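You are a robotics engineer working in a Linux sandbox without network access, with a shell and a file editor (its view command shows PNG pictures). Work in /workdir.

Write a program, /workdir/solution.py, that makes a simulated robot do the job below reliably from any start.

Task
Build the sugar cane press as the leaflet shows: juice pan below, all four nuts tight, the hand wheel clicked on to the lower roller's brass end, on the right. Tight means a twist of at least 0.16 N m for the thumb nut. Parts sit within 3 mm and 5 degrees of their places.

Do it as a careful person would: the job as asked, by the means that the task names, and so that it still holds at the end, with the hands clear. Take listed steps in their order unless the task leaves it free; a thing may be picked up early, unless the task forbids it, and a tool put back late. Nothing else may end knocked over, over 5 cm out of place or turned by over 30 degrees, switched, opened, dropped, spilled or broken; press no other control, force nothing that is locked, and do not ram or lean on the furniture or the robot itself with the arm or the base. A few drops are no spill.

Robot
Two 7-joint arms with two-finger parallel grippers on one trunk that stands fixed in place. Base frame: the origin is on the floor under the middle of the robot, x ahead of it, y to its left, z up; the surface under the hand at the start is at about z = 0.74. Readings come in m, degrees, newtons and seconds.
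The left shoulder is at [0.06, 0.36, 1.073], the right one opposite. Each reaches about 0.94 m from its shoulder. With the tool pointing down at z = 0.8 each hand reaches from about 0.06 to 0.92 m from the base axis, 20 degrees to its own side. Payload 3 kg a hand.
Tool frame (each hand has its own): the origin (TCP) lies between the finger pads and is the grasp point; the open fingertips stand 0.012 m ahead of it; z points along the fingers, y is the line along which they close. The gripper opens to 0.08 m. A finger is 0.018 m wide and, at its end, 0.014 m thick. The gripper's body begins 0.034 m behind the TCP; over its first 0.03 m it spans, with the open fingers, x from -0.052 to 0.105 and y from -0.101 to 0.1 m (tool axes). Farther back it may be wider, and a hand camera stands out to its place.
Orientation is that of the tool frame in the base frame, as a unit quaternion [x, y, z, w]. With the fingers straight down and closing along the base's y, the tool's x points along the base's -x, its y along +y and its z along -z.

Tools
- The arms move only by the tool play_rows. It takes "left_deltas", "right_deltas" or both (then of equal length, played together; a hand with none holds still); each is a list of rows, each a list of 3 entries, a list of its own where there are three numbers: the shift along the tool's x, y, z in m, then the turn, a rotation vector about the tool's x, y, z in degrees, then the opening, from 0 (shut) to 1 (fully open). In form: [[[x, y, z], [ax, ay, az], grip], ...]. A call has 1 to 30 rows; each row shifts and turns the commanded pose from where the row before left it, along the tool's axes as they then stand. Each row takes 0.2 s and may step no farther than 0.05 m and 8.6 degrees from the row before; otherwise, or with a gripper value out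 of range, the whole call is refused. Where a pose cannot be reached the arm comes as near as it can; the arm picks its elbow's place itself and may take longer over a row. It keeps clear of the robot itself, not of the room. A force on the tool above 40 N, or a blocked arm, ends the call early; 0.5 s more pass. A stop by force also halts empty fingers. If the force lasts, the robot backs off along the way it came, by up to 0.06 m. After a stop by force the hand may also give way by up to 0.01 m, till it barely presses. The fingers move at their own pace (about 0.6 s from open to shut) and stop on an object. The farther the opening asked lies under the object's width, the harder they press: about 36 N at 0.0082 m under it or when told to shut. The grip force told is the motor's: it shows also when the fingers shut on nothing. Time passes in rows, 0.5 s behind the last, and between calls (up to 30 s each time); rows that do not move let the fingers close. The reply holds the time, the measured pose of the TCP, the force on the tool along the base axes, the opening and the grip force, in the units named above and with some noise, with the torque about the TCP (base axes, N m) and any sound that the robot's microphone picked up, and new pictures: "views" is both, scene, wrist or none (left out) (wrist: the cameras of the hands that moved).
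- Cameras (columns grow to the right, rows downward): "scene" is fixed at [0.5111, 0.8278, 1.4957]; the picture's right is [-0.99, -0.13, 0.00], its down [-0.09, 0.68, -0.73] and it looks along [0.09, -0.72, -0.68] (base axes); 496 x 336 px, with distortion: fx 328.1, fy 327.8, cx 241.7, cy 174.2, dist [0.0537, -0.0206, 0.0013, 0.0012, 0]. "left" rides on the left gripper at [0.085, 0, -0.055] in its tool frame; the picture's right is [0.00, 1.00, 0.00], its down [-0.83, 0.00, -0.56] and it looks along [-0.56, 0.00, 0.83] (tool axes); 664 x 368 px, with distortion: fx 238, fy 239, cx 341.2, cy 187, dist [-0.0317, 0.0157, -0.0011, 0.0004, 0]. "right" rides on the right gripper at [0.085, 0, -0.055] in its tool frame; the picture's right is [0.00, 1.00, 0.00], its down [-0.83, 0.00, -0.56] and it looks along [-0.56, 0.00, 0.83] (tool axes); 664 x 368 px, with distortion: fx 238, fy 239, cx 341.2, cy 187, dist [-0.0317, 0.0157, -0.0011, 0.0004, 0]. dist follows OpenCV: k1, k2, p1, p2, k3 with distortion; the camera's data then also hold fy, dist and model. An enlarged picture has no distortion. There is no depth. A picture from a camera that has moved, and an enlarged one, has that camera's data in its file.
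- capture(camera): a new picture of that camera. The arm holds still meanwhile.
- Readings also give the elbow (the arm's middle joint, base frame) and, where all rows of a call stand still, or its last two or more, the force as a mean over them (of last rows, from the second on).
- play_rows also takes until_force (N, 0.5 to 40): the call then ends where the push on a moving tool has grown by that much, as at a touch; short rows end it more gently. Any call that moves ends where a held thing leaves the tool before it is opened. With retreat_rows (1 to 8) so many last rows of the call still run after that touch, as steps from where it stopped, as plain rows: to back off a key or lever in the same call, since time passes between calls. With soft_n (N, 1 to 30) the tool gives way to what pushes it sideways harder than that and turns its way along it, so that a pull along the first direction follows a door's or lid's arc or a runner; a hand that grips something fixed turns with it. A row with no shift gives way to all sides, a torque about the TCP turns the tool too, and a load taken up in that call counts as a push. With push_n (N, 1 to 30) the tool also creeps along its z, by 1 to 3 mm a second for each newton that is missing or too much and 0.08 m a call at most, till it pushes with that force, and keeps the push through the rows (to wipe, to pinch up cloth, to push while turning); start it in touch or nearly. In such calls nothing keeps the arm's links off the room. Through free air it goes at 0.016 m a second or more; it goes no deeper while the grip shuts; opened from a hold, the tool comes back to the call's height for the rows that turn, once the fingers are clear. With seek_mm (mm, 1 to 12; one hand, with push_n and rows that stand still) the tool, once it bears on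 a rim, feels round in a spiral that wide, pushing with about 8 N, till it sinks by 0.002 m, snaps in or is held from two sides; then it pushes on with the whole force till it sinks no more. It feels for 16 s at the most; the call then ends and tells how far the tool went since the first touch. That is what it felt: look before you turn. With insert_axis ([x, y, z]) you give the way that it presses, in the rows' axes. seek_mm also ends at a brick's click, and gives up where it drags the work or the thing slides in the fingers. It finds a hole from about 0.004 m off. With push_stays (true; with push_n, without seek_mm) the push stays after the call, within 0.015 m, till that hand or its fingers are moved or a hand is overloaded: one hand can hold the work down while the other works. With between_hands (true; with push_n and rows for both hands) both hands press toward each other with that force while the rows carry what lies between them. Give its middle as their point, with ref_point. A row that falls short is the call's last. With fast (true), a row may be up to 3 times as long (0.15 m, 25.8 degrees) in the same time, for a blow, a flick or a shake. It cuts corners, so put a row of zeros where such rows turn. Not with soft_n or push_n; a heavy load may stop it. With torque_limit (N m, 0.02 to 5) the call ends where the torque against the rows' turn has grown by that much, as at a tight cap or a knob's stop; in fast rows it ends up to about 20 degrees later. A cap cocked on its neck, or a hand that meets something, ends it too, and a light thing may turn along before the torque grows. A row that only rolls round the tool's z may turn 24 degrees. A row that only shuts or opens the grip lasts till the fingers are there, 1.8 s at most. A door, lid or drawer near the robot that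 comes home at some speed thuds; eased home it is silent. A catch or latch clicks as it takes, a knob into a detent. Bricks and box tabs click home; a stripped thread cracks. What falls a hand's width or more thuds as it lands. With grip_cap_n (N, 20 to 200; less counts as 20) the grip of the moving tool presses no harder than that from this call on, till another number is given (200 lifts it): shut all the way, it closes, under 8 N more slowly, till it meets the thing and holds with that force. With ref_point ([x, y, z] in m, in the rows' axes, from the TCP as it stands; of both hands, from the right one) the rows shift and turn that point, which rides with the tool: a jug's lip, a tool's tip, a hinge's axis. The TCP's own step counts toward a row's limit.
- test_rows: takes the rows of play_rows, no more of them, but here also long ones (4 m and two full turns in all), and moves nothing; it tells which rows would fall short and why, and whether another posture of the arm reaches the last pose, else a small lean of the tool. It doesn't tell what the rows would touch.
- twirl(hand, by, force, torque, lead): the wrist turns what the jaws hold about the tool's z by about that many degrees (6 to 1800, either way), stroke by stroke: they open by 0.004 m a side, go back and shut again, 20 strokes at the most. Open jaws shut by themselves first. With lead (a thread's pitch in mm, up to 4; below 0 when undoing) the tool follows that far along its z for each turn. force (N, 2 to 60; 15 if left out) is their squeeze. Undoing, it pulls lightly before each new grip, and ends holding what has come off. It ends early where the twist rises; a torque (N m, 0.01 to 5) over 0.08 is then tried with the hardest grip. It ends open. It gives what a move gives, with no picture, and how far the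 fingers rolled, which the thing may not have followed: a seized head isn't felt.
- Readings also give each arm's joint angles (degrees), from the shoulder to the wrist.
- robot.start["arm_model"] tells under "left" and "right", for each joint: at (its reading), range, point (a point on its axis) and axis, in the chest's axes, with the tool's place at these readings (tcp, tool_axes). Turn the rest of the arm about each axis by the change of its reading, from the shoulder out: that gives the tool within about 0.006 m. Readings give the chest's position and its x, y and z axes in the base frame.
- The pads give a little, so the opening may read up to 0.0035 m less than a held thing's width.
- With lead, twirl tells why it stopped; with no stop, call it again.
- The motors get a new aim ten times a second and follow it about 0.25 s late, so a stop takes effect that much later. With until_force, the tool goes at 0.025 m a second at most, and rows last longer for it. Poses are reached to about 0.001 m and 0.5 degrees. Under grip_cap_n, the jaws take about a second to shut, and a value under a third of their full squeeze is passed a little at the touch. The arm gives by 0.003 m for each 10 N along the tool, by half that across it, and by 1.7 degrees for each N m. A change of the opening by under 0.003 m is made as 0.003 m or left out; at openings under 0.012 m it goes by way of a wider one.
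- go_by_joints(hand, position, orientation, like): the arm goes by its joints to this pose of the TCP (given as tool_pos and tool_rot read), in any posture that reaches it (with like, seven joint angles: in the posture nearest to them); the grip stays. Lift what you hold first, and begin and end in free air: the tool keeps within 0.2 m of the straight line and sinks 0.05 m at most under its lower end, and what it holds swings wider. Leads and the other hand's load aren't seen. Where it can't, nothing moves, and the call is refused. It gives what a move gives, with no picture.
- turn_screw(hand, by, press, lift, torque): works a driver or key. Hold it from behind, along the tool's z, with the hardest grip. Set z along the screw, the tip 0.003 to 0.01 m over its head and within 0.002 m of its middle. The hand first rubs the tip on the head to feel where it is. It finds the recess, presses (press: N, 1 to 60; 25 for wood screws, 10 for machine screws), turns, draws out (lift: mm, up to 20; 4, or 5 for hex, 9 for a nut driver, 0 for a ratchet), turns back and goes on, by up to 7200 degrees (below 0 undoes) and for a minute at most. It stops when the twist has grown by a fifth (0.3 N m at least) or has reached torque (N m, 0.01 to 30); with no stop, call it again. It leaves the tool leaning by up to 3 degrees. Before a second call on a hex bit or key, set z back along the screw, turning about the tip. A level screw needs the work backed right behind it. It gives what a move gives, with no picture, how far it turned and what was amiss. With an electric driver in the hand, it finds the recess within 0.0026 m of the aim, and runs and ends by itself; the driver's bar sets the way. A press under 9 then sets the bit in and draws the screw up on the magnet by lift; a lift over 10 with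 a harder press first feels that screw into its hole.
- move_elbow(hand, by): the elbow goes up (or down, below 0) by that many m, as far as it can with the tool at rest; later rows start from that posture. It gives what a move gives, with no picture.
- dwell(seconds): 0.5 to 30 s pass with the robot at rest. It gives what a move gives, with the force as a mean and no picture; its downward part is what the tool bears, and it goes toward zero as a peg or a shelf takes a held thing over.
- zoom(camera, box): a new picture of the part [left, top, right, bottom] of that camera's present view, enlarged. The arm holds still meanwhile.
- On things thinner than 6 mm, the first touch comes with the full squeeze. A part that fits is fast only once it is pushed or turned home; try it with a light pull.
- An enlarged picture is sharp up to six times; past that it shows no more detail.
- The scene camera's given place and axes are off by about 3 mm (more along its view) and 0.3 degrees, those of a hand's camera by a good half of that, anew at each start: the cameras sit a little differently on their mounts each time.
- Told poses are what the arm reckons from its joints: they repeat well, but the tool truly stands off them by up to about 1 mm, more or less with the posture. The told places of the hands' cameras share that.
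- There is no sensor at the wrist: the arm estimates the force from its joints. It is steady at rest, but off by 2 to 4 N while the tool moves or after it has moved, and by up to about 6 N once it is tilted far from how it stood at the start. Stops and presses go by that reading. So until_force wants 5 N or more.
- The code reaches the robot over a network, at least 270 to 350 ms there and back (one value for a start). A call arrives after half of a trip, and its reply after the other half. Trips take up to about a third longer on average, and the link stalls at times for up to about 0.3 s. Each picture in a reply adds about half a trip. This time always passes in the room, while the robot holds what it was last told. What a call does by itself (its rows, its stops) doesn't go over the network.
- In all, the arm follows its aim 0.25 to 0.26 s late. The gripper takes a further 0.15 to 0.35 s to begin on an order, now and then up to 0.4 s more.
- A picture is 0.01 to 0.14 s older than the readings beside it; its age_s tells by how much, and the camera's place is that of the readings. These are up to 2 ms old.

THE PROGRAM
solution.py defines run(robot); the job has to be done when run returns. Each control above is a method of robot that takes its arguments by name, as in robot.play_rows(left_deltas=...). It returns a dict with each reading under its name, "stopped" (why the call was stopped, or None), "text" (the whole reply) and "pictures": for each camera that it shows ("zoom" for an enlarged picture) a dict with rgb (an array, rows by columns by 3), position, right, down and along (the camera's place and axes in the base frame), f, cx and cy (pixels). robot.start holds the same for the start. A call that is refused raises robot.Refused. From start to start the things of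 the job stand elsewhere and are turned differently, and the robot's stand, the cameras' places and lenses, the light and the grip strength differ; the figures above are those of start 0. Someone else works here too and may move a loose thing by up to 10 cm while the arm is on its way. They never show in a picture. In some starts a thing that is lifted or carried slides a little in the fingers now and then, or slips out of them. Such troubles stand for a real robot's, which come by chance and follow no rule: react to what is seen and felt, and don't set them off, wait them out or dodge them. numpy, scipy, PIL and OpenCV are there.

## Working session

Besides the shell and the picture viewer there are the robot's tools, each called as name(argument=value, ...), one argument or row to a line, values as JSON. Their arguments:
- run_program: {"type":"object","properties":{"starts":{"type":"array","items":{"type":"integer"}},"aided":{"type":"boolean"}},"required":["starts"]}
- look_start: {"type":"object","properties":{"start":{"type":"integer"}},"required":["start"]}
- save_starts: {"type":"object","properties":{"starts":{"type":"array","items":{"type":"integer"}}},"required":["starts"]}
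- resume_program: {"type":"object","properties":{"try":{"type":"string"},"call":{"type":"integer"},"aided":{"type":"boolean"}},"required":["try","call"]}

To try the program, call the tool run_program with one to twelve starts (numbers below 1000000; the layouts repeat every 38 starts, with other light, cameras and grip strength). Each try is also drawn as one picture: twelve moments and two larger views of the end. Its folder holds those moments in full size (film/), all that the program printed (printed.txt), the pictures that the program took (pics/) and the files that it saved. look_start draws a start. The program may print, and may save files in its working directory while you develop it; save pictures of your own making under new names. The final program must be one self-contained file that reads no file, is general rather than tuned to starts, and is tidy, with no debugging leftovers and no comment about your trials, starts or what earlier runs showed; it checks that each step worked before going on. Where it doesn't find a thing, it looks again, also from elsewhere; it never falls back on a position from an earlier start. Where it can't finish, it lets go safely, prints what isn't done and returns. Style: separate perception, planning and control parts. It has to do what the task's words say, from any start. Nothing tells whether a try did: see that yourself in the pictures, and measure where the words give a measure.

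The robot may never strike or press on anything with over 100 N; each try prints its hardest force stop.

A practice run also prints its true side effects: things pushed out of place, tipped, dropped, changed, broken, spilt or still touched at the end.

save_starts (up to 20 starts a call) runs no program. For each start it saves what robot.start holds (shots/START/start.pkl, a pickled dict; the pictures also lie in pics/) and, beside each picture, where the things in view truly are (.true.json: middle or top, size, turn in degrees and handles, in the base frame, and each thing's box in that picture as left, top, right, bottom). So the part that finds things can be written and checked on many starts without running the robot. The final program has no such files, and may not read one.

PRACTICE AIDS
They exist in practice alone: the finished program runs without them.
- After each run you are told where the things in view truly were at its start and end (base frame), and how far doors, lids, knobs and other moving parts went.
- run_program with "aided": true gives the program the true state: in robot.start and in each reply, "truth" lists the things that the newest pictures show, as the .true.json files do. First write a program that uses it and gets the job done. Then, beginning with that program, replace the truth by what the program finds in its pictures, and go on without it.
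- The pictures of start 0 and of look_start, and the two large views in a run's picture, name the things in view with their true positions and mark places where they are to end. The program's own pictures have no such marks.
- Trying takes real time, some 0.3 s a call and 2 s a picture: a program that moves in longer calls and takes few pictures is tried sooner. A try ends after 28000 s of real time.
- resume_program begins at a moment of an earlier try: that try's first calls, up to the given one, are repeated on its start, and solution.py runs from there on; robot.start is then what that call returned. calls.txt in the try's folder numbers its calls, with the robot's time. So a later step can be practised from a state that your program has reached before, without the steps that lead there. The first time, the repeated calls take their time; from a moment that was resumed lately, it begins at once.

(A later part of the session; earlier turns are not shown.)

```bash
cd /workdir && cat src/c_perception.py
```

```text
# ============================================================================
# Perception
# ============================================================================

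# Colours as (log red/green, log blue/green), reckoned from that of the table.
PALETTE = {"wood": (0.0, 0.0), "grey": (-0.21, 0.38), "green": (-0.72, 0.07), "blue": (-0.58, 0.81),
           "red": (0.72, 0.27), "brass": (0.06, -0.50), "clay": (0.33, 0.03)}


def tones(rgb):
    """Two colour ratios and the brightness of each pixel, all as logarithms."""
    level = np.log(cv2.GaussianBlur(rgb.astype(np.float32), (0, 0), 0.8) + 4)
    return np.dstack([level[..., 0] - level[..., 1], level[..., 2] - level[..., 1], level[..., 1]])


def table_tone(rgb):
    """The tone of the wooden table in a wide picture; it serves as the white balance."""
    tone = tones(rgb).reshape(-1, 3)
    warmth = tone[:, 0] - tone[:, 1]
    low, high = np.percentile(warmth, [60, 90])
    return np.median(tone[(warmth >= low) & (warmth <= high)], axis=0)


def ramp(values, low, high):
    return np.clip((values - low) / (high - low), 0, 1)


def fill(mask, pixels):
    corners = cv2.convexHull(np.clip(pixels, -2e4, 2e4).astype(np.float32))
    cv2.fillConvexPoly(mask, np.round(corners * 16).astype(np.int32), 1, shift=4)
    return mask


def grown(mask, pixels):
    size = 2 * int(round(pixels)) + 1
    return cv2.dilate(mask, cv2.getStructuringElement(cv2.MORPH_ELLIPSE, (size, size)))


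class View:
    """One undistorted picture of a hand's camera, with what hides parts of it."""

    def __init__(self, picture, correction, wood, opening):
        self.focal = picture["f"]
        self.centre = np.array([picture["cx"], picture["cy"]])
        self.told = shift(*picture["position"])
        axes = np.column_stack([picture["right"], picture["down"], picture["along"]])
        self.told[:3, :3] = Rotation.from_matrix(axes).as_matrix()
        self.pose = self.told @ correction
        self.tool = self.told @ inverse(CAMERA)
        self.tone = tones(picture["rgb"]) - np.float32(wood)
        self.shape = self.tone.shape[:2]
        self.shades = self._shades()
        self.hidden = np.zeros(self.shape, np.uint8)
        for limits in finger_boxes(opening):
            self.hide(carry(self.tool, box(*limits)), 0.001)

    def _shades(self):
        """For each colour, how surely every pixel has it."""
        red, blue, light = (self.tone[..., channel] for channel in range(3))
        near = {name: np.exp(-np.minimum(((red - a) ** 2 + (blue - b) ** 2) / 0.05, 60))
                for name, (a, b) in PALETTE.items()}
        total = sum(near.values())
        shades = {name: value / total for name, value in near.items()}
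        table = shades["wood"]
        for size in (501, 121):   # brightness counts from that of the table nearby; dark parts can have its hue too
            self.light = light - cv2.blur(table * light, (size, size)) / (cv2.blur(table, (size, size)) + 0.02)
            table = shades["wood"] * ramp(self.light, -0.8, -0.5)
        plain = shades["grey"] + shades["wood"]
        shades["white"] = np.maximum(shades["grey"] * ramp(self.light, -0.35, -0.1),
                                     plain * ramp(self.light, 0.35, 0.55))
        shades["black"] = np.maximum(shades["grey"] * ramp(-self.light, -0.05, 0.15),
                                     plain * ramp(-self.light, 0.6, 0.9))
        glare = ramp(self.light, 0.3, 0.5) * ramp(-blue, -0.3, -0.2)
        shades["brass"] = np.maximum(shades["brass"], glare)
        shades["hole"] = -1.5 * light
        return shades

    def colour(self, shade):
        return np.where(self.hidden, np.float32(UNSEEN), self.shades[shade])

    def project(self, points, pose=None):
        """Pixels and depths of points given in the base frame."""
        local = carry(inverse(self.pose if pose is None else pose), np.atleast_2d(points))
        depth = np.maximum(local[:, 2], 0.005)
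        return local[:, :2] / depth[:, None] * self.focal + self.centre, depth

    def on_level(self, pixels, height):
        """Where the rays through these pixels meet a level plane."""
        flat = (np.atleast_2d(pixels) - self.centre) / self.focal
        rays = np.column_stack([flat, np.ones(len(flat))]) @ self.pose[:3, :3].T
        reach = (height - self.pose[2, 3]) / np.minimum(rays[:, 2], -0.05)
        return self.pose[:3, 3] + rays * reach[:, None]

    def scale(self, point):
        """Pixels per metre at a point."""
        return self.focal / self.project(point)[1][0]

    def hide(self, corners, margin):
        pixels, depth = self.project(corners)
        if depth.min() > 0.01:
            self.hidden |= grown(fill(np.zeros(self.shape, np.uint8), pixels), margin * self.focal / depth.mean() + 1)

    def shows(self, pixels):
        column, row = np.round(np.clip(pixels, -1e4, 1e4)).astype(int).T
        seen = (column > 2) & (column < self.shape[1] - 3) & (row > 2) & (row < self.shape[0] - 3)
        seen[seen] = self.hidden[row[seen], column[seen]] == 0
        return seen

    def read(self, image, pixels):
        grid = np.float32(pixels).reshape(len(pixels), -1, 2)
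        values = cv2.remap(image, grid[..., 0], grid[..., 1], cv2.INTER_LINEAR, borderMode=cv2.BORDER_REPLICATE)
        return values.reshape(np.shape(pixels)[:-1])

    def share(self, shade, points):
        """The mean sureness of a colour over those of the points that are in sight."""
        pixels = self.project(points)[0]
        pixels = pixels[self.shows(pixels)]
        return float(self.read(self.shades[shade], pixels).mean()) if len(pixels) else 0.0


# ---- Fitting a known shape to the edges in pictures -------------------------

@dataclass
class Edges:
    """Points on a shape's outline, and where a picture shows an edge beside each."""
    points: np.ndarray    # in the shape's own axes
    pixels: np.ndarray
    normals: np.ndarray
    metres: np.ndarray    # the size of a pixel there
    miss: np.ndarray      # pixels from the outline to the edge; infinite where none is seen
    shades: np.ndarray


@dataclass
class Fit:
    pose: np.ndarray
    correction: np.ndarray
    agreement: dict       # per colour: the share of the outline that lies on an edge

    @property
    def score(self):
        return float(np.mean(list(self.agreement.values()))) if self.agreement else 0.0


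def facing(solids, pose, camera):
    """The solids without those holes that are turned away from the camera."""
    eye = carry(inverse(pose), camera[:3, 3])
    return [(corners, shade) for corners, shade in solids
            if shade != "hole" or angle_between(Z * corners[0, 2], eye - corners[0]) < 70]


def trace(view, camera, solids, pose, reach):
    """Searches the picture across the outline of the solids, up to reach metres each way."""
    solids = facing(solids, pose, camera)
    projected = [view.project(carry(pose, corners), camera) for corners, _ in solids]
    cover = {}
    for (_, shade), (pixels, _) in zip(solids, projected):
        fill(cover.setdefault(shade, np.zeros(view.shape, np.uint8)), pixels)
    pieces = []
    for (corners, shade), (pixels, depth) in zip(solids, projected):
        first = cv2.convexHull(pixels.astype(np.float32), returnPoints=False)[:, 0]
        second = np.roll(first, -1)
        sides = pixels[second] - pixels[first]
        lengths = np.linalg.norm(sides, axis=1) + 1e-9
        starts = np.concatenate([[0], np.cumsum(lengths)])
        stations = np.arange(1, starts[-1], np.clip(starts[-1] / 60, 1.5, 5))
        side = np.searchsorted(starts, stations, side="right") - 1
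        part = (stations - starts[side]) / lengths[side]
        spots = pixels[first[side]] + sides[side] * part[:, None]
        normals = np.column_stack([sides[side, 1], -sides[side, 0]]) / lengths[side, None]
        outside = spots + 2.5 * normals
        keep = view.shows(outside) & view.shows(spots - 2.5 * normals)
        column, row = np.round(outside[keep]).astype(int).T
        keep[keep] = cover[shade][row, column] == 0
        if not keep.any():
            continue
        a, b, part, spots, normals = first[side[keep]], second[side[keep]], part[keep], spots[keep], normals[keep]
        part = part * depth[a] / (part * depth[a] + (1 - part) * depth[b])
        metres = depth.mean() / view.focal
        miss = nearest_edge(view, shade, spots, normals, np.clip(reach / metres, 2.5, 60))
        pieces.append((corners[a] + (corners[b] - corners[a]) * part[:, None],
                       spots + normals * np.where(np.isfinite(miss), miss, 0)[:, None], normals,
                       np.full(len(spots), metres), miss, np.full(len(spots), shade, "U8")))
    return Edges(*map(np.concatenate, zip(*pieces))) if pieces else None


def nearest_edge(view, shade, spots, normals, reach):
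    """How far along each normal the colour falls off most steeply."""
    steps = np.arange(-np.ceil(reach) - 2, np.ceil(reach) + 2.1, 0.5)
    profile = view.read(view.shades[shade], spots[:, None] + normals[:, None] * steps[None, :, None])
    fall, steps = profile[:, :-6] - profile[:, 6:], steps[3:-3]
    best = np.argmax(np.minimum(fall, 0.6 + 0.2 * fall) * np.exp(-0.5 * (steps / reach) ** 2), axis=1)
    peak = fall[np.arange(len(best)), best]
    weight = np.clip(fall - 0.5 * peak[:, None], 0, None) * (np.abs(steps - steps[best, None]) < 3)
    middle = (weight * steps).sum(axis=1) / (weight.sum(axis=1) + 1e-9)
    return np.where(peak > 0.15, middle, np.inf)


def fit(views, solids, pose, freedom, reaches, axes=np.eye(3), camera_freedom=None):
    """Moves a shape till its outline lies on the edges in the views.

    freedom holds how far it may plausibly shift along and turn about the axes;
    with camera_freedom, the camera's seat on its mount is fitted as well.
    """
    spread = np.concatenate([freedom, np.zeros(6) if camera_freedom is None else camera_freedom])
    free = np.flatnonzero(spread)

    def unpack(values):
        change = np.zeros(12)
        change[free] = values * spread[free]
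        result = placed(turn(axes @ change[3:6]) @ pose, pose[:3, 3] + axes @ change[:3])
        return result, shift(*change[6:9]) @ turn(change[9:])

    def traces(values, reach):
        guess, correction = unpack(values)
        found = [(view, trace(view, view.pose @ correction, solids, guess, reach)) for view in views]
        return [(view, edges) for view, edges in found if edges is not None]

    def misses(values, found, reach):
        guess, correction = unpack(values)
        errors = []
        for view, edges in found:
            pixels = view.project(carry(guess, edges.points), view.pose @ correction)[0]
            error = ((pixels - edges.pixels) * edges.normals).sum(axis=1)
            errors.append((error / np.maximum(reach / 3 / edges.metres, 0.5))[np.isfinite(edges.miss)])
        error = np.concatenate(errors)
        return np.concatenate([0.5 * np.sign(error) * np.sqrt(np.log1p(error ** 2)), values])

    values = np.zeros(len(free))
    for reach in reaches:
        found = traces(values, reach)
        if found:
            values = least_squares(misses, values, args=(found, reach), max_nfev=8).x
    found = [edges for _, edges in traces(values, 0.001)]
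    agreement = {}
    if found:
        close = np.concatenate([np.abs(edges.miss) < np.maximum(1.3, 0.0006 / edges.metres) for edges in found])
        shades = np.concatenate([edges.shades for edges in found])
        agreement = {str(shade): float(close[shades == shade].mean()) for shade in np.unique(shades)}
    return Fit(*unpack(values), agreement)


# ---- Searching a picture for parts -------------------------------------------

UNSEEN = 0.3   # how surely a hidden pixel is taken to have any colour
LEAST_OVERLAP = {"green": 0.4, "grey": 0.5, "white": 0.5, "blue": 0.5, "black": 0.5, "brass": 0.4, "red": 0.35}


def silhouette(view, kind, pose, corner=(0, 0), shape=None, shades=None):
    mask = np.zeros(shape or view.shape, np.uint8)
    for corners, shade in kind.solids:
        if shade in (shades or (kind.shade,)):
            fill(mask, view.project(carry(pose, corners))[0] - corner)
    return mask


def stencil(mask, margin):
    """Weights that sum to one on a silhouette and to minus one on a band round it."""
    band = grown(mask, margin) - mask
    return np.float32(mask / max(mask.sum(), 1) - band / max(band.sum(), 1))


def seeds(view, kind, shade):
    """Places in the picture where enough of the kind's colour lies together."""
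    middle = view.on_level(view.centre, TABLE)[0]
    size = max(kind.size * view.scale(middle), 3.0)
    dense = cv2.blur(shade, (int(size) | 1, int(size) | 1))
    if kind is WHEEL:
        dense = cv2.blur(shade, (int(7 * size) | 1, int(7 * size) | 1)) * 5
    extent = kind.length * view.scale(middle)
    places = []
    while len(places) < 14:
        _, peak, _, pixel = cv2.minMaxLoc(dense)
        if peak < 0.45:
            break
        places.append(np.array(pixel, float))
        cv2.circle(dense, pixel, int(max(0.5 * extent, size)), 0, -1)
    return places


def match(view, kind, seed, rest):
    """The best overlap with its colour of the kind's silhouette in a rest near a seed, and that pose."""
    extent, level = kind.length, TABLE + rest[2, 3]
    place = view.on_level(seed, level)[0]
    scale = min(view.scale(place), 300 / extent)
    half, slack = int((0.75 * extent + 0.01) * scale) + 3, int(0.55 * extent * scale) + 2
    move = np.float32([[1, 0, half + slack - seed[0]], [0, 1, half + slack - seed[1]]])
    patch = cv2.warpAffine(view.colour(kind.shade), move, (2 * (half + slack) + 1,) * 2, borderValue=UNSEEN)
    options = []
    for heading in range(0, 180, 10):
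        pose = placed(turn(Z, heading) @ rest, place)
        mask = silhouette(view, kind, pose, seed - half, (2 * half + 1,) * 2)
        _, score, _, spot = cv2.minMaxLoc(cv2.matchTemplate(patch, stencil(mask, max(0.006 * scale, 2)), cv2.TM_CCORR))
        options.append((score, placed(pose, view.on_level(seed + spot - slack, level)[0])))
    return max(options, key=lambda option: option[0])


def overlap(view, kind, pose):
    """How well the kind's silhouette at a pose covers its colour and no more, from -1 to 1."""
    margin = np.clip(0.005 * view.scale(pose[:3, 3]), 2, 15)
    return float((stencil(silhouette(view, kind, pose), margin) * view.colour(kind.shade)).sum())


def in_sight(view, kind, pose):
    return view.shows(view.project(carry(pose, kind.balls[::3, :3]))[0]).mean()


def holes(view, kind, pose):
    """For each hole in sight: how much darker it is than the face round it, and how light that face is."""
    found = []
    for corners, shade in facing(kind.solids, pose, view.pose):
        middle = corners.mean(axis=0)
        inner, outer = (view.project(carry(pose, middle + (corners - middle) * size))[0] for size in (0.4, 1.6))
        if shade == "hole" and view.shows(inner).all():
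            face = np.median(view.read(view.light, outer))
            found.append((face - np.mean(view.read(view.light, inner)), face))
    return np.reshape(found, (-1, 2))


def notch_match(view, kind, pose):
    """From -1 to 1: whether a bearing's drilled face has a dark band across it just if it should have a notch."""
    level = next((corners[0, 2] for corners, shade in facing(kind.solids, pose, view.pose) if shade == "hole"), 0)
    strip = view.project(carry(pose, [(x, y, level) for x in np.linspace(-0.0105, 0.0105, 8)
                                      for y in (-0.004, 0, 0.004)]))[0]
    if not level or not view.shows(strip).all():
        return 0.0
    light = view.read(view.light, strip).reshape(-1, 3).mean(axis=1)
    band = np.max(np.linspace(light[0], light[-1], len(light)) - light)
    return np.clip((band - 0.11) / 0.1, -1, 1) * (1 if np.sign(level) in kind.notches else -1)


def brass_share(view, kind, pose):
    corners = next(corners for corners, shade in kind.solids if shade == "brass")
    middle = corners.mean(axis=0)
    return view.share("brass", carry(pose, middle + 0.5 * (corners - middle)))


def fit_on_table(views, kind, pose):
    """Fits a part that keeps its rest. A wheel in its holder may lean and roll a little."""
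    stands = kind is WHEEL and abs(pose[2, 1]) < 0.5
    spins = kind is not NUT or abs(pose[2, 2]) < 0.9
    axes = turn(Z, bearing_of(pose[:3, 1]))[:3, :3]
    return fit(views, kind.solids, pose, (0.02, 0.02, 0, 2 * stands, 2 * stands, 15 * spins),
               (0.008, 0.004, 0.0015), axes)


def fit_in_hand(view, kind, pose):
    """The pose of a held part, which may have slid and swung between the pads; where no outline shows, the given one."""
    freedom = (0.003, 0.0003, 0.003, 0, 2, 0) if kind is NUT else (0.003, 0.0005, 0.003, 0.5, 4, 0.2)
    pivot, results = placed(view.tool, (view.tool if kind in BEARINGS else pose)[:3, 3]), [(0.3, pose)]
    for angle in (0, -12, 12, -25, 25, -40, 40):
        start = pivot @ turn(Y, angle) @ inverse(pivot) @ pose
        result = fit([view], kind.solids, start, freedom, (0.006, 0.003, 0.0015, 0.001), view.tool[:3, :3])
        results.append((result.agreement.get(kind.shade, 0) - abs(angle) / 200, result.pose))
        if results[-1][0] > 0.55:
            break
    return max(results, key=lambda result: result[0])[1]


def fit_pan(view, seat, frame):
    """The pose of the pan on the frame's plate, where pedestals and studs hide some of it."""
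    for corners, _ in FRAME.solids:
        if corners[:, 2].max() > PAN_HEIGHT:
            view.hide(carry(frame, corners), 0.002)
    return fit([view], PAN.solids, seat, (0.004, 0.003, 0, 0, 0, 3), (0.006, 0.003, 0.0015, 0.001)).pose


def confirm(view, kind, pose):
    """Fits a part near a pose on the table and checks its telling marks; gives a Thing or None."""
    pose = fit_on_table([view], kind, pose).pose
    sureness, marks = overlap(view, kind, pose), holes(view, kind, pose)
    if sureness < LEAST_OVERLAP[kind.shade]:
        return None
    if len(marks):
        contrast, face = marks[:, 0].min(), marks[:, 1].mean()
        if contrast < 0.15 or (abs(pose[2, 2]) > 0.9 and kind is (BOTTOM if face < 0.1 else CLAMP)):
            return None
    elif kind in (*BEARINGS, NUT):
        sureness /= 2
    steepness = (view.pose[2, 3] - pose[2, 3]) / distance(pose, view.pose)
    return Thing(kind, pose, sureness * in_sight(view, kind, pose) ** 4 * steepness)


def identify(view, kind, pose):
    """Tells from the brass on a rough find which roller it is and which way round a part lies."""
    if kind in ROLLERS or kind is WHEEL:
        marked = WHEEL if kind is WHEEL else DRIVE_ROLLER
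        pose = fit_on_table([view], WHEEL if kind is WHEEL else PLAIN_ROLLER, pose).pose
        ends = pose, placed(turn(Z, 180) @ pose, pose[:3, 3])
        pose = max(ends, key=lambda option: brass_share(view, marked, option))
        if brass_share(view, marked, pose) > 0.3:
            kind = marked
        elif kind is WHEEL:
            pose = max(ends, key=lambda option: option[:3, 1] @ (view.pose - option)[:3, 3])
        elif view.shows(view.project(carry(pose, [(0, side * 0.095, 0) for side in SIDES]))[0]).all():
            kind = PLAIN_ROLLER
        else:
            return None
    return confirm(view, kind, pose)


def is_present(view, kind, pose, most_frame=1.0):
    """Whether a part's colour fills its outline, as far as that is in sight, with no more than that share of the frame's."""
    mask = silhouette(view, kind, pose) > view.hidden
    return not mask.any() or (view.shades[kind.shade][mask].mean() > 0.45
                              and view.shades["green"][mask].mean() <= most_frame)


def is_gone(view, thing):
    """Whether the view shows bare table where the thing was."""
    if in_sight(view, thing.kind, thing.pose) < 0.9:
        return False
    mask = silhouette(view, thing.kind, thing.pose) > 0
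    return view.shades["wood"][mask].mean() > 0.75 and view.shades[thing.kind.shade][mask].mean() < 0.2


def table_mask(view):
    wood = np.uint8(view.shades["wood"] > 0.6)
    wood = cv2.morphologyEx(wood, cv2.MORPH_OPEN, np.ones((9, 9), np.uint8))
    rows, columns = np.nonzero(wood)
    if len(rows) < 100:
        return np.ones(view.shape, np.uint8)
    return grown(fill(np.zeros(view.shape, np.uint8), np.column_stack([columns, rows])), 6)


def rough_finds(view, kind, ground, rests):
    """Poses, the likeliest first, at which the picture may show a part of this kind on that ground."""
    options = [max((match(view, kind, seed, rest) for rest in rests), key=lambda option: option[0])
               for seed in seeds(view, kind, view.colour(kind.shade) * ground)]
    return [pose for score, pose in sorted(options, key=lambda option: -option[0])
            if score > 0.8 * LEAST_OVERLAP[kind.shade]]


def search(view, kinds):
    """All parts of these kinds that the view shows in their usual rests."""
    finds = []
    ground = table_mask(view) * (1 - view.hidden)
    for kind in kinds:
        if kind is PLAIN_ROLLER and DRIVE_ROLLER in kinds:
            continue
        for pose in rough_finds(view, kind, ground, kind.rests[:1]):
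            pixel = view.project(pose[:3, 3])[0]
            thing = view.shows(pixel)[0] and ground[int(pixel[0, 1]), int(pixel[0, 0])] and identify(view, kind, pose)
            if thing:
                finds.append(thing)
                covered = silhouette(view, thing.kind, thing.pose, shades=(kind.shade, "brass"))
                ground = ground * (1 - grown(covered, 4 if kind is WHEEL else 2))
    return finds


def evidence(view, kind, pose):
    """How much of a picture a pose explains: its colour under the silhouette, its holes, its notch and its brass."""
    area = (silhouette(view, kind, pose) * (2 * view.colour(kind.shade) - 1)).sum() / view.scale(pose[:3, 3]) ** 2
    marks = np.clip(holes(view, kind, pose)[:, 0], -0.2, 0.4).sum()
    if kind in (DRIVE_ROLLER, WHEEL):
        marks += brass_share(view, kind, pose)
    if kind in BEARINGS:
        marks += 0.4 * notch_match(view, kind, pose)
    return area / (kind.size * kind.length) + 0.5 * marks


def recognise(views, kind, guess, trust):
    """Finds from close views how a part lies near a guess: in one of its rests, or leaning. Gives a Thing or None.

    trust is how much more evidence it takes to prefer another way of lying to the guessed one.
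    """
    options, first, point = [(fit_on_table(views, kind, guess), -trust)], views[0], guess[:3, 3]
    leans = resting(kind.solids, *(turn(X, angle) for angle in (30, -30, 55, -55))) if kind is WHEEL else []
    for index, rest in enumerate(kind.rests + leans):
        pose = match(first, kind, first.project(point)[0][0], rest)[1]
        for end in (0, 180):
            start = placed(turn(Z, end) @ pose, pose[:3, 3])
            if index < len(kind.rests):
                options.append((fit_on_table(views, kind, start), 0))
            if len(views) > 1:
                options.append((fit(views, kind.solids, start, (0.02,) * 3 + (15,) * 3, (0.016, 0.008, 0.004, 0.0015)),
                                0.3))
    pose = max(options, key=lambda option: np.mean([evidence(view, kind, option[0].pose) for view in views])
               + option[0].score - option[1])[0].pose
    things = [thing for thing in (identify(view, kind, pose) for view in views) if thing and thing.sureness > 0.1]
    return max(things, key=lambda thing: thing.sureness, default=None)


def leaflet_foot(view, frame):
    """Points on the line where the leaflet stands on the table behind the frame."""
    paper = np.uint8((view.shades["grey"] > 0.6) & (view.light > -0.1) & (view.hidden == 0))
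    size = int(0.008 * view.scale(frame[:3, 3])) | 1
    paper = cv2.morphologyEx(paper, cv2.MORPH_OPEN, np.ones((size, size), np.uint8))
    count, labels = cv2.connectedComponents(paper)
    best = np.zeros((0, 3))
    for label in range(1, count):
        rows, columns = np.nonzero(labels == label)
        points = view.on_level(np.column_stack([columns, rows]), TABLE)
        near, ahead = points[:, 0].min(), frame[0, 3]
        foot = points[points[:, 0] < near + 0.045]
        if (ahead + 0.12 < near < ahead + 0.32 and len(rows) > len(best) and np.ptp(foot[:, 1]) > 0.17
                and abs(np.median(foot[:, 1]) - frame[1, 3]) < 0.3):
            best = foot
    return best


def locate_leaflet(views, frame):
    """The leaflet's pose, or None where no view shows it."""
    feet = np.vstack([leaflet_foot(view, frame) for view in views])
    if len(feet) == 0:
        return None
    left, right = np.percentile(feet[:, 1], [99.8, 0.2])
    options = [fit(views, LEAFLET.solids, shift(np.percentile(feet[:, 0], 15), middle, TABLE),
                   (0.03, 0.05, 0, 0, 0, 5), (0.03, 0.015, 0.006, 0.003))
               for middle in (left - LEAFLET_WIDTH / 2, right + LEAFLET_WIDTH / 2)]
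    return max(options, key=lambda option: option.score).pose


# ---- The table itself ----------------------------------------------------------

GROUND_STEP = 0.015


def read_ground(views, frame, known):
    """Points of the table top, and balls round whatever stands on it besides the known groups of balls."""
    xs, ys = np.arange(-0.40, 0.30, GROUND_STEP), np.arange(-0.80, 0.80, GROUND_STEP)
    points = frame[:3, 3] * (1, 1, 0) + np.array([(x, y, TABLE) for x in xs for y in ys])
    seen, bare = np.zeros((2, len(points)), bool)
    for view in views:
        pixels = view.project(points)[0]
        wood = view.read(view.shades["wood"], pixels) > 0.5
        covered = np.zeros(view.shape, np.uint8)
        for balls in known:
            fill(covered, view.project(balls[:, :3])[0])
        shown = view.shows(pixels)
        bare |= shown & wood
        seen |= shown & (view.read(grown(covered, 5), pixels) == 0)
    grid = bare.reshape(len(xs), len(ys))
    on_table = np.maximum.accumulate(grid, axis=0)
    strange = np.uint8(seen.reshape(grid.shape) & ~grid & on_table)
    strange = cv2.morphologyEx(strange, cv2.MORPH_OPEN, np.ones((3, 3), np.uint8)).ravel() > 0
    layers = [np.column_stack([points[strange] + Z * height, np.full(strange.sum(), 0.012)])
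              for height in (0.02, 0.05, 0.08)]
    return points[(on_table & np.maximum.accumulate(grid[::-1], axis=0)[::-1]).ravel() & ~strange], np.vstack(layers)
```

```bash
cd /workdir && sed -n 1,400p src/d_planning.py
```

```text
# ============================================================================
# Planning
# ============================================================================

TRAVEL_MARGIN = 0.010   # room kept round the hand on its way
WORK_MARGIN = 0.003     # room kept round it where it takes or seats a part
WRIST_BEND = 14         # a straighter wrist than this swings about
GOOD_ENOUGH = 1.5       # the cost of a transfer that leaves nothing to wish for
HOVER = 0.075           # height from which a part is looked at and taken


def pointing(heading, tilt=0.0):
    """The tool pointing down. At heading 180 its camera is on the far side, and a tilt leans it back."""
    return turn(Z, heading) @ turn(Y, tilt + 180)


def lean_and_heading(pose):
    """Splits an orientation into a lean from straight down (a rotation vector) and a heading."""
    axis = np.cross(-Z, pose[:3, 2])
    lean = axis / (np.linalg.norm(axis) + 1e-12) * angle_between(-Z, pose[:3, 2])
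    return lean, bearing_of(-(turn(lean, -1) @ pose)[:3, 0])


def glide(start, end, stride=0.04, sweep=8.0):
    """Poses along the straight line from start to end, two to a stride; start is left out."""
    (first_lean, first_heading), (last_lean, last_heading) = lean_and_heading(start), lean_and_heading(end)
    spin = wrap(last_heading - first_heading)
    count = 2 * int(1 + max(distance(start, end) / stride,
                            np.hypot(spin, np.linalg.norm(last_lean - first_lean)) / sweep))
    return [placed(turn(first_lean + (last_lean - first_lean) * part) @ pointing(first_heading + spin * part),
                   start[:3, 3] + (end[:3, 3] - start[:3, 3]) * part) for part in np.arange(1, count + 1) / count]


# ---- The arms ------------------------------------------------------------------

@dataclass
class Posture:
    joints: np.ndarray
    tool: np.ndarray
    points: np.ndarray   # a point on each joint's axis
    axes: np.ndarray


class Arm:
    """The joint model of one arm, kept clear of its limits and of a straight elbow."""

    def __init__(self, model, chest):
        self.home = np.array(model["at"])
        self.low, self.high = (np.array(model["range"]) + (8, -8)).T
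        self.low[3] = 42
        self.points = carry(chest, model["point"])
        self.axes = np.array(model["axis"]) @ chest[:3, :3].T
        self.tool = shift(*model["tcp"])
        self.tool[:3, :3] = Rotation.from_matrix(np.array(model["tool_axes"]).T).as_matrix()
        self.tool = chest @ self.tool
        self.shoulder = self.points[0]

    def posture(self, joints):
        rotation, offset, points, axes = np.eye(3), np.zeros(3), [], []
        for point, axis, angle in zip(self.points, self.axes, np.radians(joints - self.home)):
            points.append(rotation @ point + offset)
            axes.append(rotation @ axis)
            rotation = rotation @ cv2.Rodrigues(axis * angle)[0]
            offset = points[-1] - rotation @ point
        tool = shift(*offset)
        tool[:3, :3] = rotation
        return Posture(joints, tool @ self.tool, np.array(points), np.array(axes))

    def reach(self, pose, joints, rounds=8):
        """The posture near these joints that puts the tool at the pose, or None."""
        for _ in range(rounds):
            posture = self.posture(joints)
            miss = np.concatenate([pose[:3, 3] - posture.tool[:3, 3],
                                   0.3 * cv2.Rodrigues(pose[:3, :3] @ posture.tool[:3, :3].T)[0][:, 0]])
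            if np.linalg.norm(miss) < 0.0006:
                return posture if np.all((joints > self.low) & (joints < self.high)) else None
            effect = np.vstack([np.cross(posture.axes, posture.tool[:3, 3] - posture.points).T, 0.3 * posture.axes.T])
            step = np.degrees(effect.T @ np.linalg.solve(effect @ effect.T + 2e-5 * np.eye(6), miss))
            joints = joints + step * min(1.0, 15 / np.abs(step).max())
            joints[3] = max(joints[3], self.low[3] - 5)
        return None

    def may_reach(self, pose):
        """A quick test of whether the wrist would lie within the arm's length."""
        return np.linalg.norm(carry(pose, (0, 0, -FLANGE)) - self.shoulder) < 0.81

    def reach_afresh(self, pose):
        """The same from an easy posture turned toward the pose; for a leaning tool, also with the forearm rolled."""
        found, toward = [], bearing_of(pose[:3, 3] - self.shoulder)
        for swivel, roll, bend in ((0, 0, 65), (20, -100, 40), (-20, 100, 40)):
            joints = np.array([(toward - swivel) * self.axes[0, 2], 20,
                               swivel * self.axes[0, 2], 105, roll * self.axes[0, 2], bend, -45])
            easy = self.posture(joints)
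            across = (inverse(easy.tool) @ pose)[:2, :2]
            spin = np.degrees(np.arctan2(across[1, 0] - across[0, 1], across[0, 0] + across[1, 1]))
            joints[6] = np.clip(joints[6] + spin * np.sign(easy.axes[6] @ easy.tool[:3, 2]), self.low[6], self.high[6])
            found += filter(None, [self.reach(pose, joints, rounds=25)])
            if angle_between(-Z, pose[:3, 2]) < 28 or (found and found[-1].joints[5] > 20):
                break
        return min(found, key=self.strain, default=None)

    def strain(self, posture):
        """Grows as the posture nears a joint's limit or the wrist lies straight."""
        slack = np.minimum(posture.joints - self.low, self.high - posture.joints)
        return float(np.sum(np.clip(1 - slack / 25, 0, 1)) + np.clip(1 - posture.joints[5] / 25, 0, 1.5))


# ---- What is in the way --------------------------------------------------------

def box_gap(balls, limits):
    """The least distance from the balls to any of the boxes; below zero, how deep they reach in."""
    limits = np.asarray(limits)
    beyond = np.maximum(limits[..., 0] - balls[:, None, :3], balls[:, None, :3] - limits[..., 1])
    gaps = np.sqrt((np.maximum(beyond, 0) ** 2).sum(axis=2)) + np.minimum(beyond.max(axis=2), 0)
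    return (gaps.min(axis=1) - balls[:, 3]).min(initial=1.0)


def rod_gap(balls, start, end, radius):
    line, offsets = np.subtract(end, start), balls[:, :3] - start
    along = np.clip(offsets @ line / (line @ line), 0, 1)
    return (np.linalg.norm(offsets - along[:, None] * line, axis=1) - balls[:, 3]).min(initial=1.0) - radius


@functools.lru_cache(maxsize=64)
def hand_shape(opening):
    """The boxes round the hand, and the corners of those round its body and round its fingers."""
    fingers = finger_boxes(opening)
    body, tips = (np.vstack([box(*limits) for limits in boxes]) for boxes in (HAND_BOXES, fingers))
    camera = np.vstack([box(*((at - radius, at + radius) for at in end))
                        for *ends, radius in HAND_RODS[:1] for end in ends])
    return np.array(HAND_BOXES + fingers), np.vstack([body, camera]), tips


@dataclass
class Load:
    """A part in the fingers."""
    kind: Kind
    pose: np.ndarray   # in tool axes
    width: float       # of what the fingers close on


class Room:
    """Measures the gaps between a hand and the things, the table and the wall."""

    def __init__(self, balls, wall):
        self.balls, self.wall = balls, wall
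        self.tree = cKDTree(balls[:, :3])

    def near(self, pose, centre, radius):
        """The balls round a point, in the axes of the pose."""
        return carry_balls(inverse(pose), self.balls[self.tree.query_ball_point(carry(pose, centre), radius)])

    def hand_gap(self, tool, opening):
        """The least gap round the hand; gaps over 0.03 are not told apart."""
        boxes, body, tips = hand_shape(opening)
        balls = self.near(tool, (0, 0, -0.11), 0.20)
        balls = balls[(balls[:, 2] < 0.045) & (np.abs(balls[:, 0] - 0.03) < 0.115) & (np.abs(balls[:, 1]) < 0.135)]
        body, tips = carry(tool, body), carry(tool, tips)
        gap = min(0.03, body[:, 2].min() - TABLE, (tips[:, 2].min() - TABLE) * 2.5, self.wall - body[:, 0].max())
        return min(gap, box_gap(balls, boxes), *(rod_gap(balls, *limits)
                                                 for limits in HAND_RODS)) if len(balls) else gap

    def wrist_gap(self, posture):
        elbow, wrist, flange = posture.points[3], posture.points[4], carry(posture.tool, (0, 0, -FLANGE))
        motor = 0.045 * posture.axes[5]
        rods = (wrist, flange, 0.056), (wrist - motor, wrist + motor, 0.056), (wrist, elbow, 0.075)
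        balls = self.near(np.eye(4), wrist, 0.3)
        return min(*(rod_gap(balls, *limits) for limits in rods), wrist[2] - 0.08 - TABLE, self.wall - wrist[0] - 0.07)

    def part_gap(self, kind, pose):
        """The gap round the box that encloses a part; the table is left out."""
        centres, radii = kind.balls[:, :3], kind.balls[:, 3:]
        limits = np.column_stack([(centres - radii).min(axis=0), (centres + radii).max(axis=0)])
        return box_gap(self.near(pose, (0, 0, 0), np.abs(limits).max() * 1.5 + 0.03), [limits])

    def elbow_room(self, thing):
        """How far the nearest other thing is from the air just over a part."""
        return self.tree.query((*thing.position[:2], TABLE + 0.06))[0]

    def lets_see(self, tool, thing):
        """Whether nothing stands between the hand's camera and a part."""
        eye = (tool @ CAMERA)[:3, 3]
        line = (eye - thing.position) / np.linalg.norm(eye - thing.position)
        return rod_gap(self.balls, eye, thing.position + line * (0.6 * thing.kind.length + 0.015), 0.012) > 0

    def load_gap(self, tool, load):
        pose = tool @ load.pose
        balls = carry_balls(pose, load.kind.balls)
        return min(self.part_gap(load.kind, pose), (balls[:, 2] - balls[:, 3]).min() - TABLE)


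def follow(arm, room, joints, poses, opening, margin, load, least_bend):
    """The last posture of a way through the poses, or None where one is blocked or out of reach."""
    for pose in poses[::-1]:
        if room.hand_gap(pose, opening) < margin or (load and room.load_gap(pose, load) < margin):
            return None
    posture = None
    for pose in poses:
        posture = arm.reach(pose, joints)
        if (posture is None or np.abs(posture.joints - joints).max() > 20 or posture.joints[5] < least_bend
                or room.wrist_gap(posture) < margin):
            return None
        joints = posture.joints
    return posture


def routes(arm, room, joints, start, end, opening, load=None):
    """Free ways from start to end, the low and direct ones first, each as (poses, last posture).

    A way may rise first, may bow toward the shoulder and may stand the tool upright in its middle.
    """
    gap = min(min(room.hand_gap(pose, opening), room.load_gap(pose, load) if load else 1.0) for pose in (start, end))
    margin = min(TRAVEL_MARGIN, gap - 0.3 * abs(gap))
    goal = arm.reach_afresh(end)
    if goal is None:
        return
    (first_lean, first_heading), (last_lean, last_heading) = lean_and_heading(start), lean_and_heading(end)
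    spin = wrap(last_heading - first_heading)
    if abs(joints[6] + spin * np.sign(goal.axes[6, 2]) - goal.joints[6]) > 180:
        spin -= 360 * np.sign(spin)
    least_bend = min(WRIST_BEND, joints[5] - 3, goal.joints[5] - 3)
    rises = [0.0] + list(np.arange(max(start[2, 3], end[2, 3]), TABLE + 0.42, 0.035))
    for height, bow, kept in itertools.product(rises, (0, 0.07, 0.16), (1, 0.5, 0)):
        first, last = (moved(pose, Z * max(height - pose[2, 3], 0)) for pose in (start, end))
        corners = [start, first, last, end]
        for part in (2 / 3, 1 / 3):
            place = first[:3, 3] + (last - first)[:3, 3] * part
            inward = (arm.shoulder - place) * (1, 1, 0)
            lean = turn(first_lean + (last_lean - first_lean) * part, kept)
            corners.insert(2, placed(lean @ pointing(first_heading + spin * part),
                                     place + inward / np.linalg.norm(inward) * bow))
        legs = [glide(a, b) for a, b in zip(corners, corners[1:])]
        rise, sink = (leg + leg[-1:] * 2 if distance(a, b) else []
                      for leg, a, b in ((legs[0], start, first), (legs[4], last, end)))
        poses = rise + legs[1] + legs[2] + legs[3] + [last] * 2 * bool(sink) + sink[:-2]
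        posture = follow(arm, room, joints, poses, opening, margin, load, least_bend)
        if posture is not None:
            yield poses, posture


def ways_home(arm, room, posture, opening, load):
    """Free ways from a posture to the open air before the shoulder, with no spin of the tool."""
    home = placed(pointing(lean_and_heading(posture.tool)[1]), arm.shoulder + (0.42, 0, 0.02))
    return routes(arm, room, posture.joints, posture.tool, home, opening, load)


HEADINGS = (180, 150, -150, 120, -120, 90, -90, 45, -45, 0)


def viewpoints(point, span, tilts=(24, 10, 38, 0), headings=HEADINGS, above=10):
    """Tool poses from which the camera sees a point from that far, so many degrees above the picture's middle."""
    for tilt, heading in itertools.product(tilts, headings):
        tool = pointing(heading, tilt)
        camera = tool @ CAMERA @ turn(X, above)
        yield placed(tool, point - span * camera[:3, 2] - camera[:3, 3])


# ---- Ways to hold a part, and its places in the press --------------------------

@dataclass
class Grip:
    pose: np.ndarray     # of the tool, in the part's axes
    width: float         # of what the fingers close on
    awkwardness: float
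    seats: bool = True   # whether it is good for seating, or only for moving the part about
    hangs: bool = False  # whether the part has to hang straight down from it


@dataclass
class Handling:
    grips: list
    symmetries: list     # turns of the part that change nothing
    seats: list          # its places, in the frame's axes
    entry: np.ndarray    # from a seat to where the part is lined up with it
    lays: list           # poses in which it is set down to be taken again
    halfway: list = ()   # the same for a part that is being turned over
    touches: list = ()   # points over which a fingertip can drag it
    short: float = 0.0   # how far before its seat the hand may let go

    def __post_init__(self):
        self.grips.sort(key=lambda grip: grip.awkwardness)


def both_ways(*sizes):
    return sorted({sign * size for size in sizes for sign in SIDES}, key=abs)


def bearing_handling(kind, level, depth, short):
    """Fingers on the long faces. Where the studs keep the hand out, the bearing slides the last bit down them.

    No grip lies on the middle of the notch, where a pad can wedge. A toppled bearing is stood on its end first.
    """
    height = np.ptp(kind.corners[:, 2])
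    grips = [Grip(shift(along, 0, height / 2 - depth) @ pointing(180, tilt), 0.020,
                  abs(tilt) / 60 + abs(along) * 12 + 0.4 * (tilt < 0),
                  seats=tilt > -15)   # the camera has to see the holes
             for along in both_ways(0.007, 0.020, 0.034) for tilt in both_ways(0, 12, 25, 40, 55)]
    grips += [Grip(turn(X, roll) @ shift(-0.034 * np.sign(tilt), 0, up) @ pointing(180, tilt),
                   width, 1 + abs(tilt - 45) / 60, False)
              for roll, up, width in ((90, 0.0075, height), (-90, 0.0075, height), (180, height / 2 - depth, 0.020))
              for tilt in (45, 30, -28)]
    return Handling(grips, [UPRIGHT, turn(Z, 180)], [shift(0, side * STUD_Y, level + height / 2) for side in SIDES],
                    entry=Z * (STUD_TOP - level + 0.018), lays=kind.rests[:1],
                    halfway=resting(kind.solids, ON_END, turn(Y, -90)),
                    touches=[X * along for along in both_ways(0.019, 0.033)], short=short)


def roller_handling(kind, level, ends):
    grips = [Grip(shift(0, -side * along, height) @ pointing(side * 90, tilt), 2 * ROLLER_RADIUS,
                  abs(tilt) / 30 + along * 40 + height * 100)
             for along in (0.003, 0.02) for height in (0.002, 0.007, 0.011)
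             for side in SIDES for tilt in both_ways(0, 18)]
    symmetries = [turn(Z, end) @ turn(Y, roll) for end in ends for roll in both_ways(0, 6, 12, 20, 27, 35)]
    return Handling(grips, symmetries, [shift(z=level)], entry=Z * (STUD_TOP - level + 0.034), lays=kind.rests[1:])


def pan_handling():
    """A pinch on an end wall or on a side wall."""
    pinch = PAN_HEIGHT / 2 - 0.008
    grips = [Grip(shift(0.001 - PAN_X, along, pinch) @ pointing(side * 90, tilt),
                  0.002, abs(tilt) / 60 + abs(along) * 10)
             for side in SIDES for along in both_ways(0, 0.024) for tilt in both_ways(0, 15, 30)]
    grips += [Grip(shift(along, side * (PAN_Y - 0.001), pinch) @ pointing(180, tilt), 0.002, 0.5 + abs(tilt) / 60)
              for side in SIDES for along in both_ways(0, 0.058) for tilt in both_ways(0, 20, 40)]
    return Handling(grips, [UPRIGHT, turn(Z, 180)], [shift(z=PLATE_TOP + PAN_HEIGHT / 2)],
                    entry=Z * 0.19, lays=PAN.rests)


def nut_handling():
    """Fingers on the head. A nut that lies on its head is turned in two steps, each let go a little before its end."""
    width = 2 * NUT_RADIUS
    grips = [Grip(shift(z=0.006 + min(abs(tilt), 10) * 0.0004) @ pointing(0, tilt),
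                  width, abs(tilt) / 3, seats=abs(tilt) <= 10)
             for tilt in both_ways(0, 5, 10, 22)]
    grips += [Grip(face @ shift(0.0045 * np.sign(tilt), 0, 0.009) @ pointing(0, tilt), width, 8, False)
              for face, tilts in ((UPRIGHT, (46, -44, 63)), (UPSIDE_DOWN, (46, -27))) for tilt in tilts]
    seats = [shift(end * STUD_X, side * STUD_Y, CLAMP_TOP + NUT_HEIGHT / 2) for end in SIDES[::-1] for side in SIDES]
    return Handling(grips, [turn(Z, angle) for angle in range(0, 360, 15)], seats,
                    entry=Z * (STUD_TOP - CLAMP_TOP + 0.022),
                    lays=resting(NUT.solids, *(turn(Y, lean) for lean in both_ways(0, 9, 17))),
                    halfway=resting(NUT.solids, *(turn(Y, side * lean) for side in SIDES for lean in (98, 107))),
                    touches=[0 * X])


def wheel_handling():
    """The wheel is heavy, so the fingers hold its hub, their leading corners between the spokes.

    It can also hang from the top of its rim, to be turned round in its holder.
    """
    grips = [Grip(face @ shift(y=-0.0025) @ pointing(side * 90, -side * tilt) @ shift(side * 0.009, 0, -0.012),
                  2 * HUB_RADIUS,
                  abs(tilt - 42) / 40 + 0.5 * (side > 0), seats=face is UPRIGHT)
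             for face in (UPRIGHT, turn(Z, 180)) for side in SIDES for tilt in (30, 40, 52, 64)]
    grips += [Grip(shift(z=RIM + 0.002) @ pointing(heading, tilt), 2 * RIM_TUBE, 1 + abs(tilt) / 30, False, True)
              for heading in (0, 180) for tilt in both_ways(0, 20)]
    return Handling(grips, [turn(Y, angle) for angle in range(0, 360, 60)],
                    [shift(0, -SHOULDER - HUB_FACE, LOWER_AXIS)],
                    entry=Z * 0.02 - Y * 0.034, lays=WHEEL.rests[1:2])


HANDLING = {
    PAN: pan_handling(),
    BOTTOM: bearing_handling(BOTTOM, PEDESTAL_TOP, 0.0045, 0.064),
    DRIVE_ROLLER: roller_handling(DRIVE_ROLLER, LOWER_AXIS, (0,)),
    SPACER: bearing_handling(SPACER, LOWER_AXIS, 0.006, 0.020),
    PLAIN_ROLLER: roller_handling(PLAIN_ROLLER, UPPER_AXIS, (0, 180)),
    CLAMP: bearing_handling(CLAMP, UPPER_AXIS, 0.004, 0.012),
    NUT: nut_handling(),
    WHEEL: wheel_handling(),
}
JAW_ROOM, RELEASE_ROOM = 0.012, 0.006


def settled(kind, pose):
    """The rest into which a part falls from a pose that is near to one."""
    up = pose[2, :3]
    downs = [(rest, symmetry) for rest in kind.rests for symmetry in HANDLING[kind].symmetries]
    rest, symmetry = max(downs, key=lambda pair: (pair[0] @ pair[1])[2, :3] @ up - abs(TABLE + pair[0][2, 3] - pose[2, 3]))
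    heading = pose @ inverse(rest @ symmetry)
    return shift(*pose[:2, 3], TABLE) @ turn(Z, bearing_of(heading[:3, 0])) @ rest


def way_up(kind, tool):
    """From a grip on a part to where the hand waits over it; over the wheel, it has to back out from under the rim."""
    back = tool[:3, 2] * (-1, -1, 0)
    return Z * 0.066 + 0.05 * back / (np.linalg.norm(back) + 1e-9) if kind is WHEEL else Z * HOVER


# ---- Choosing what to do --------------------------------------------------------

class Scene:
    """What is known of the table."""

    def __init__(self):
        self.frame = None
        self.leaflet = None
        self.things = []
        self.stands = {}                   # poses of the wheel in its holder and of the rollers in their rest
```

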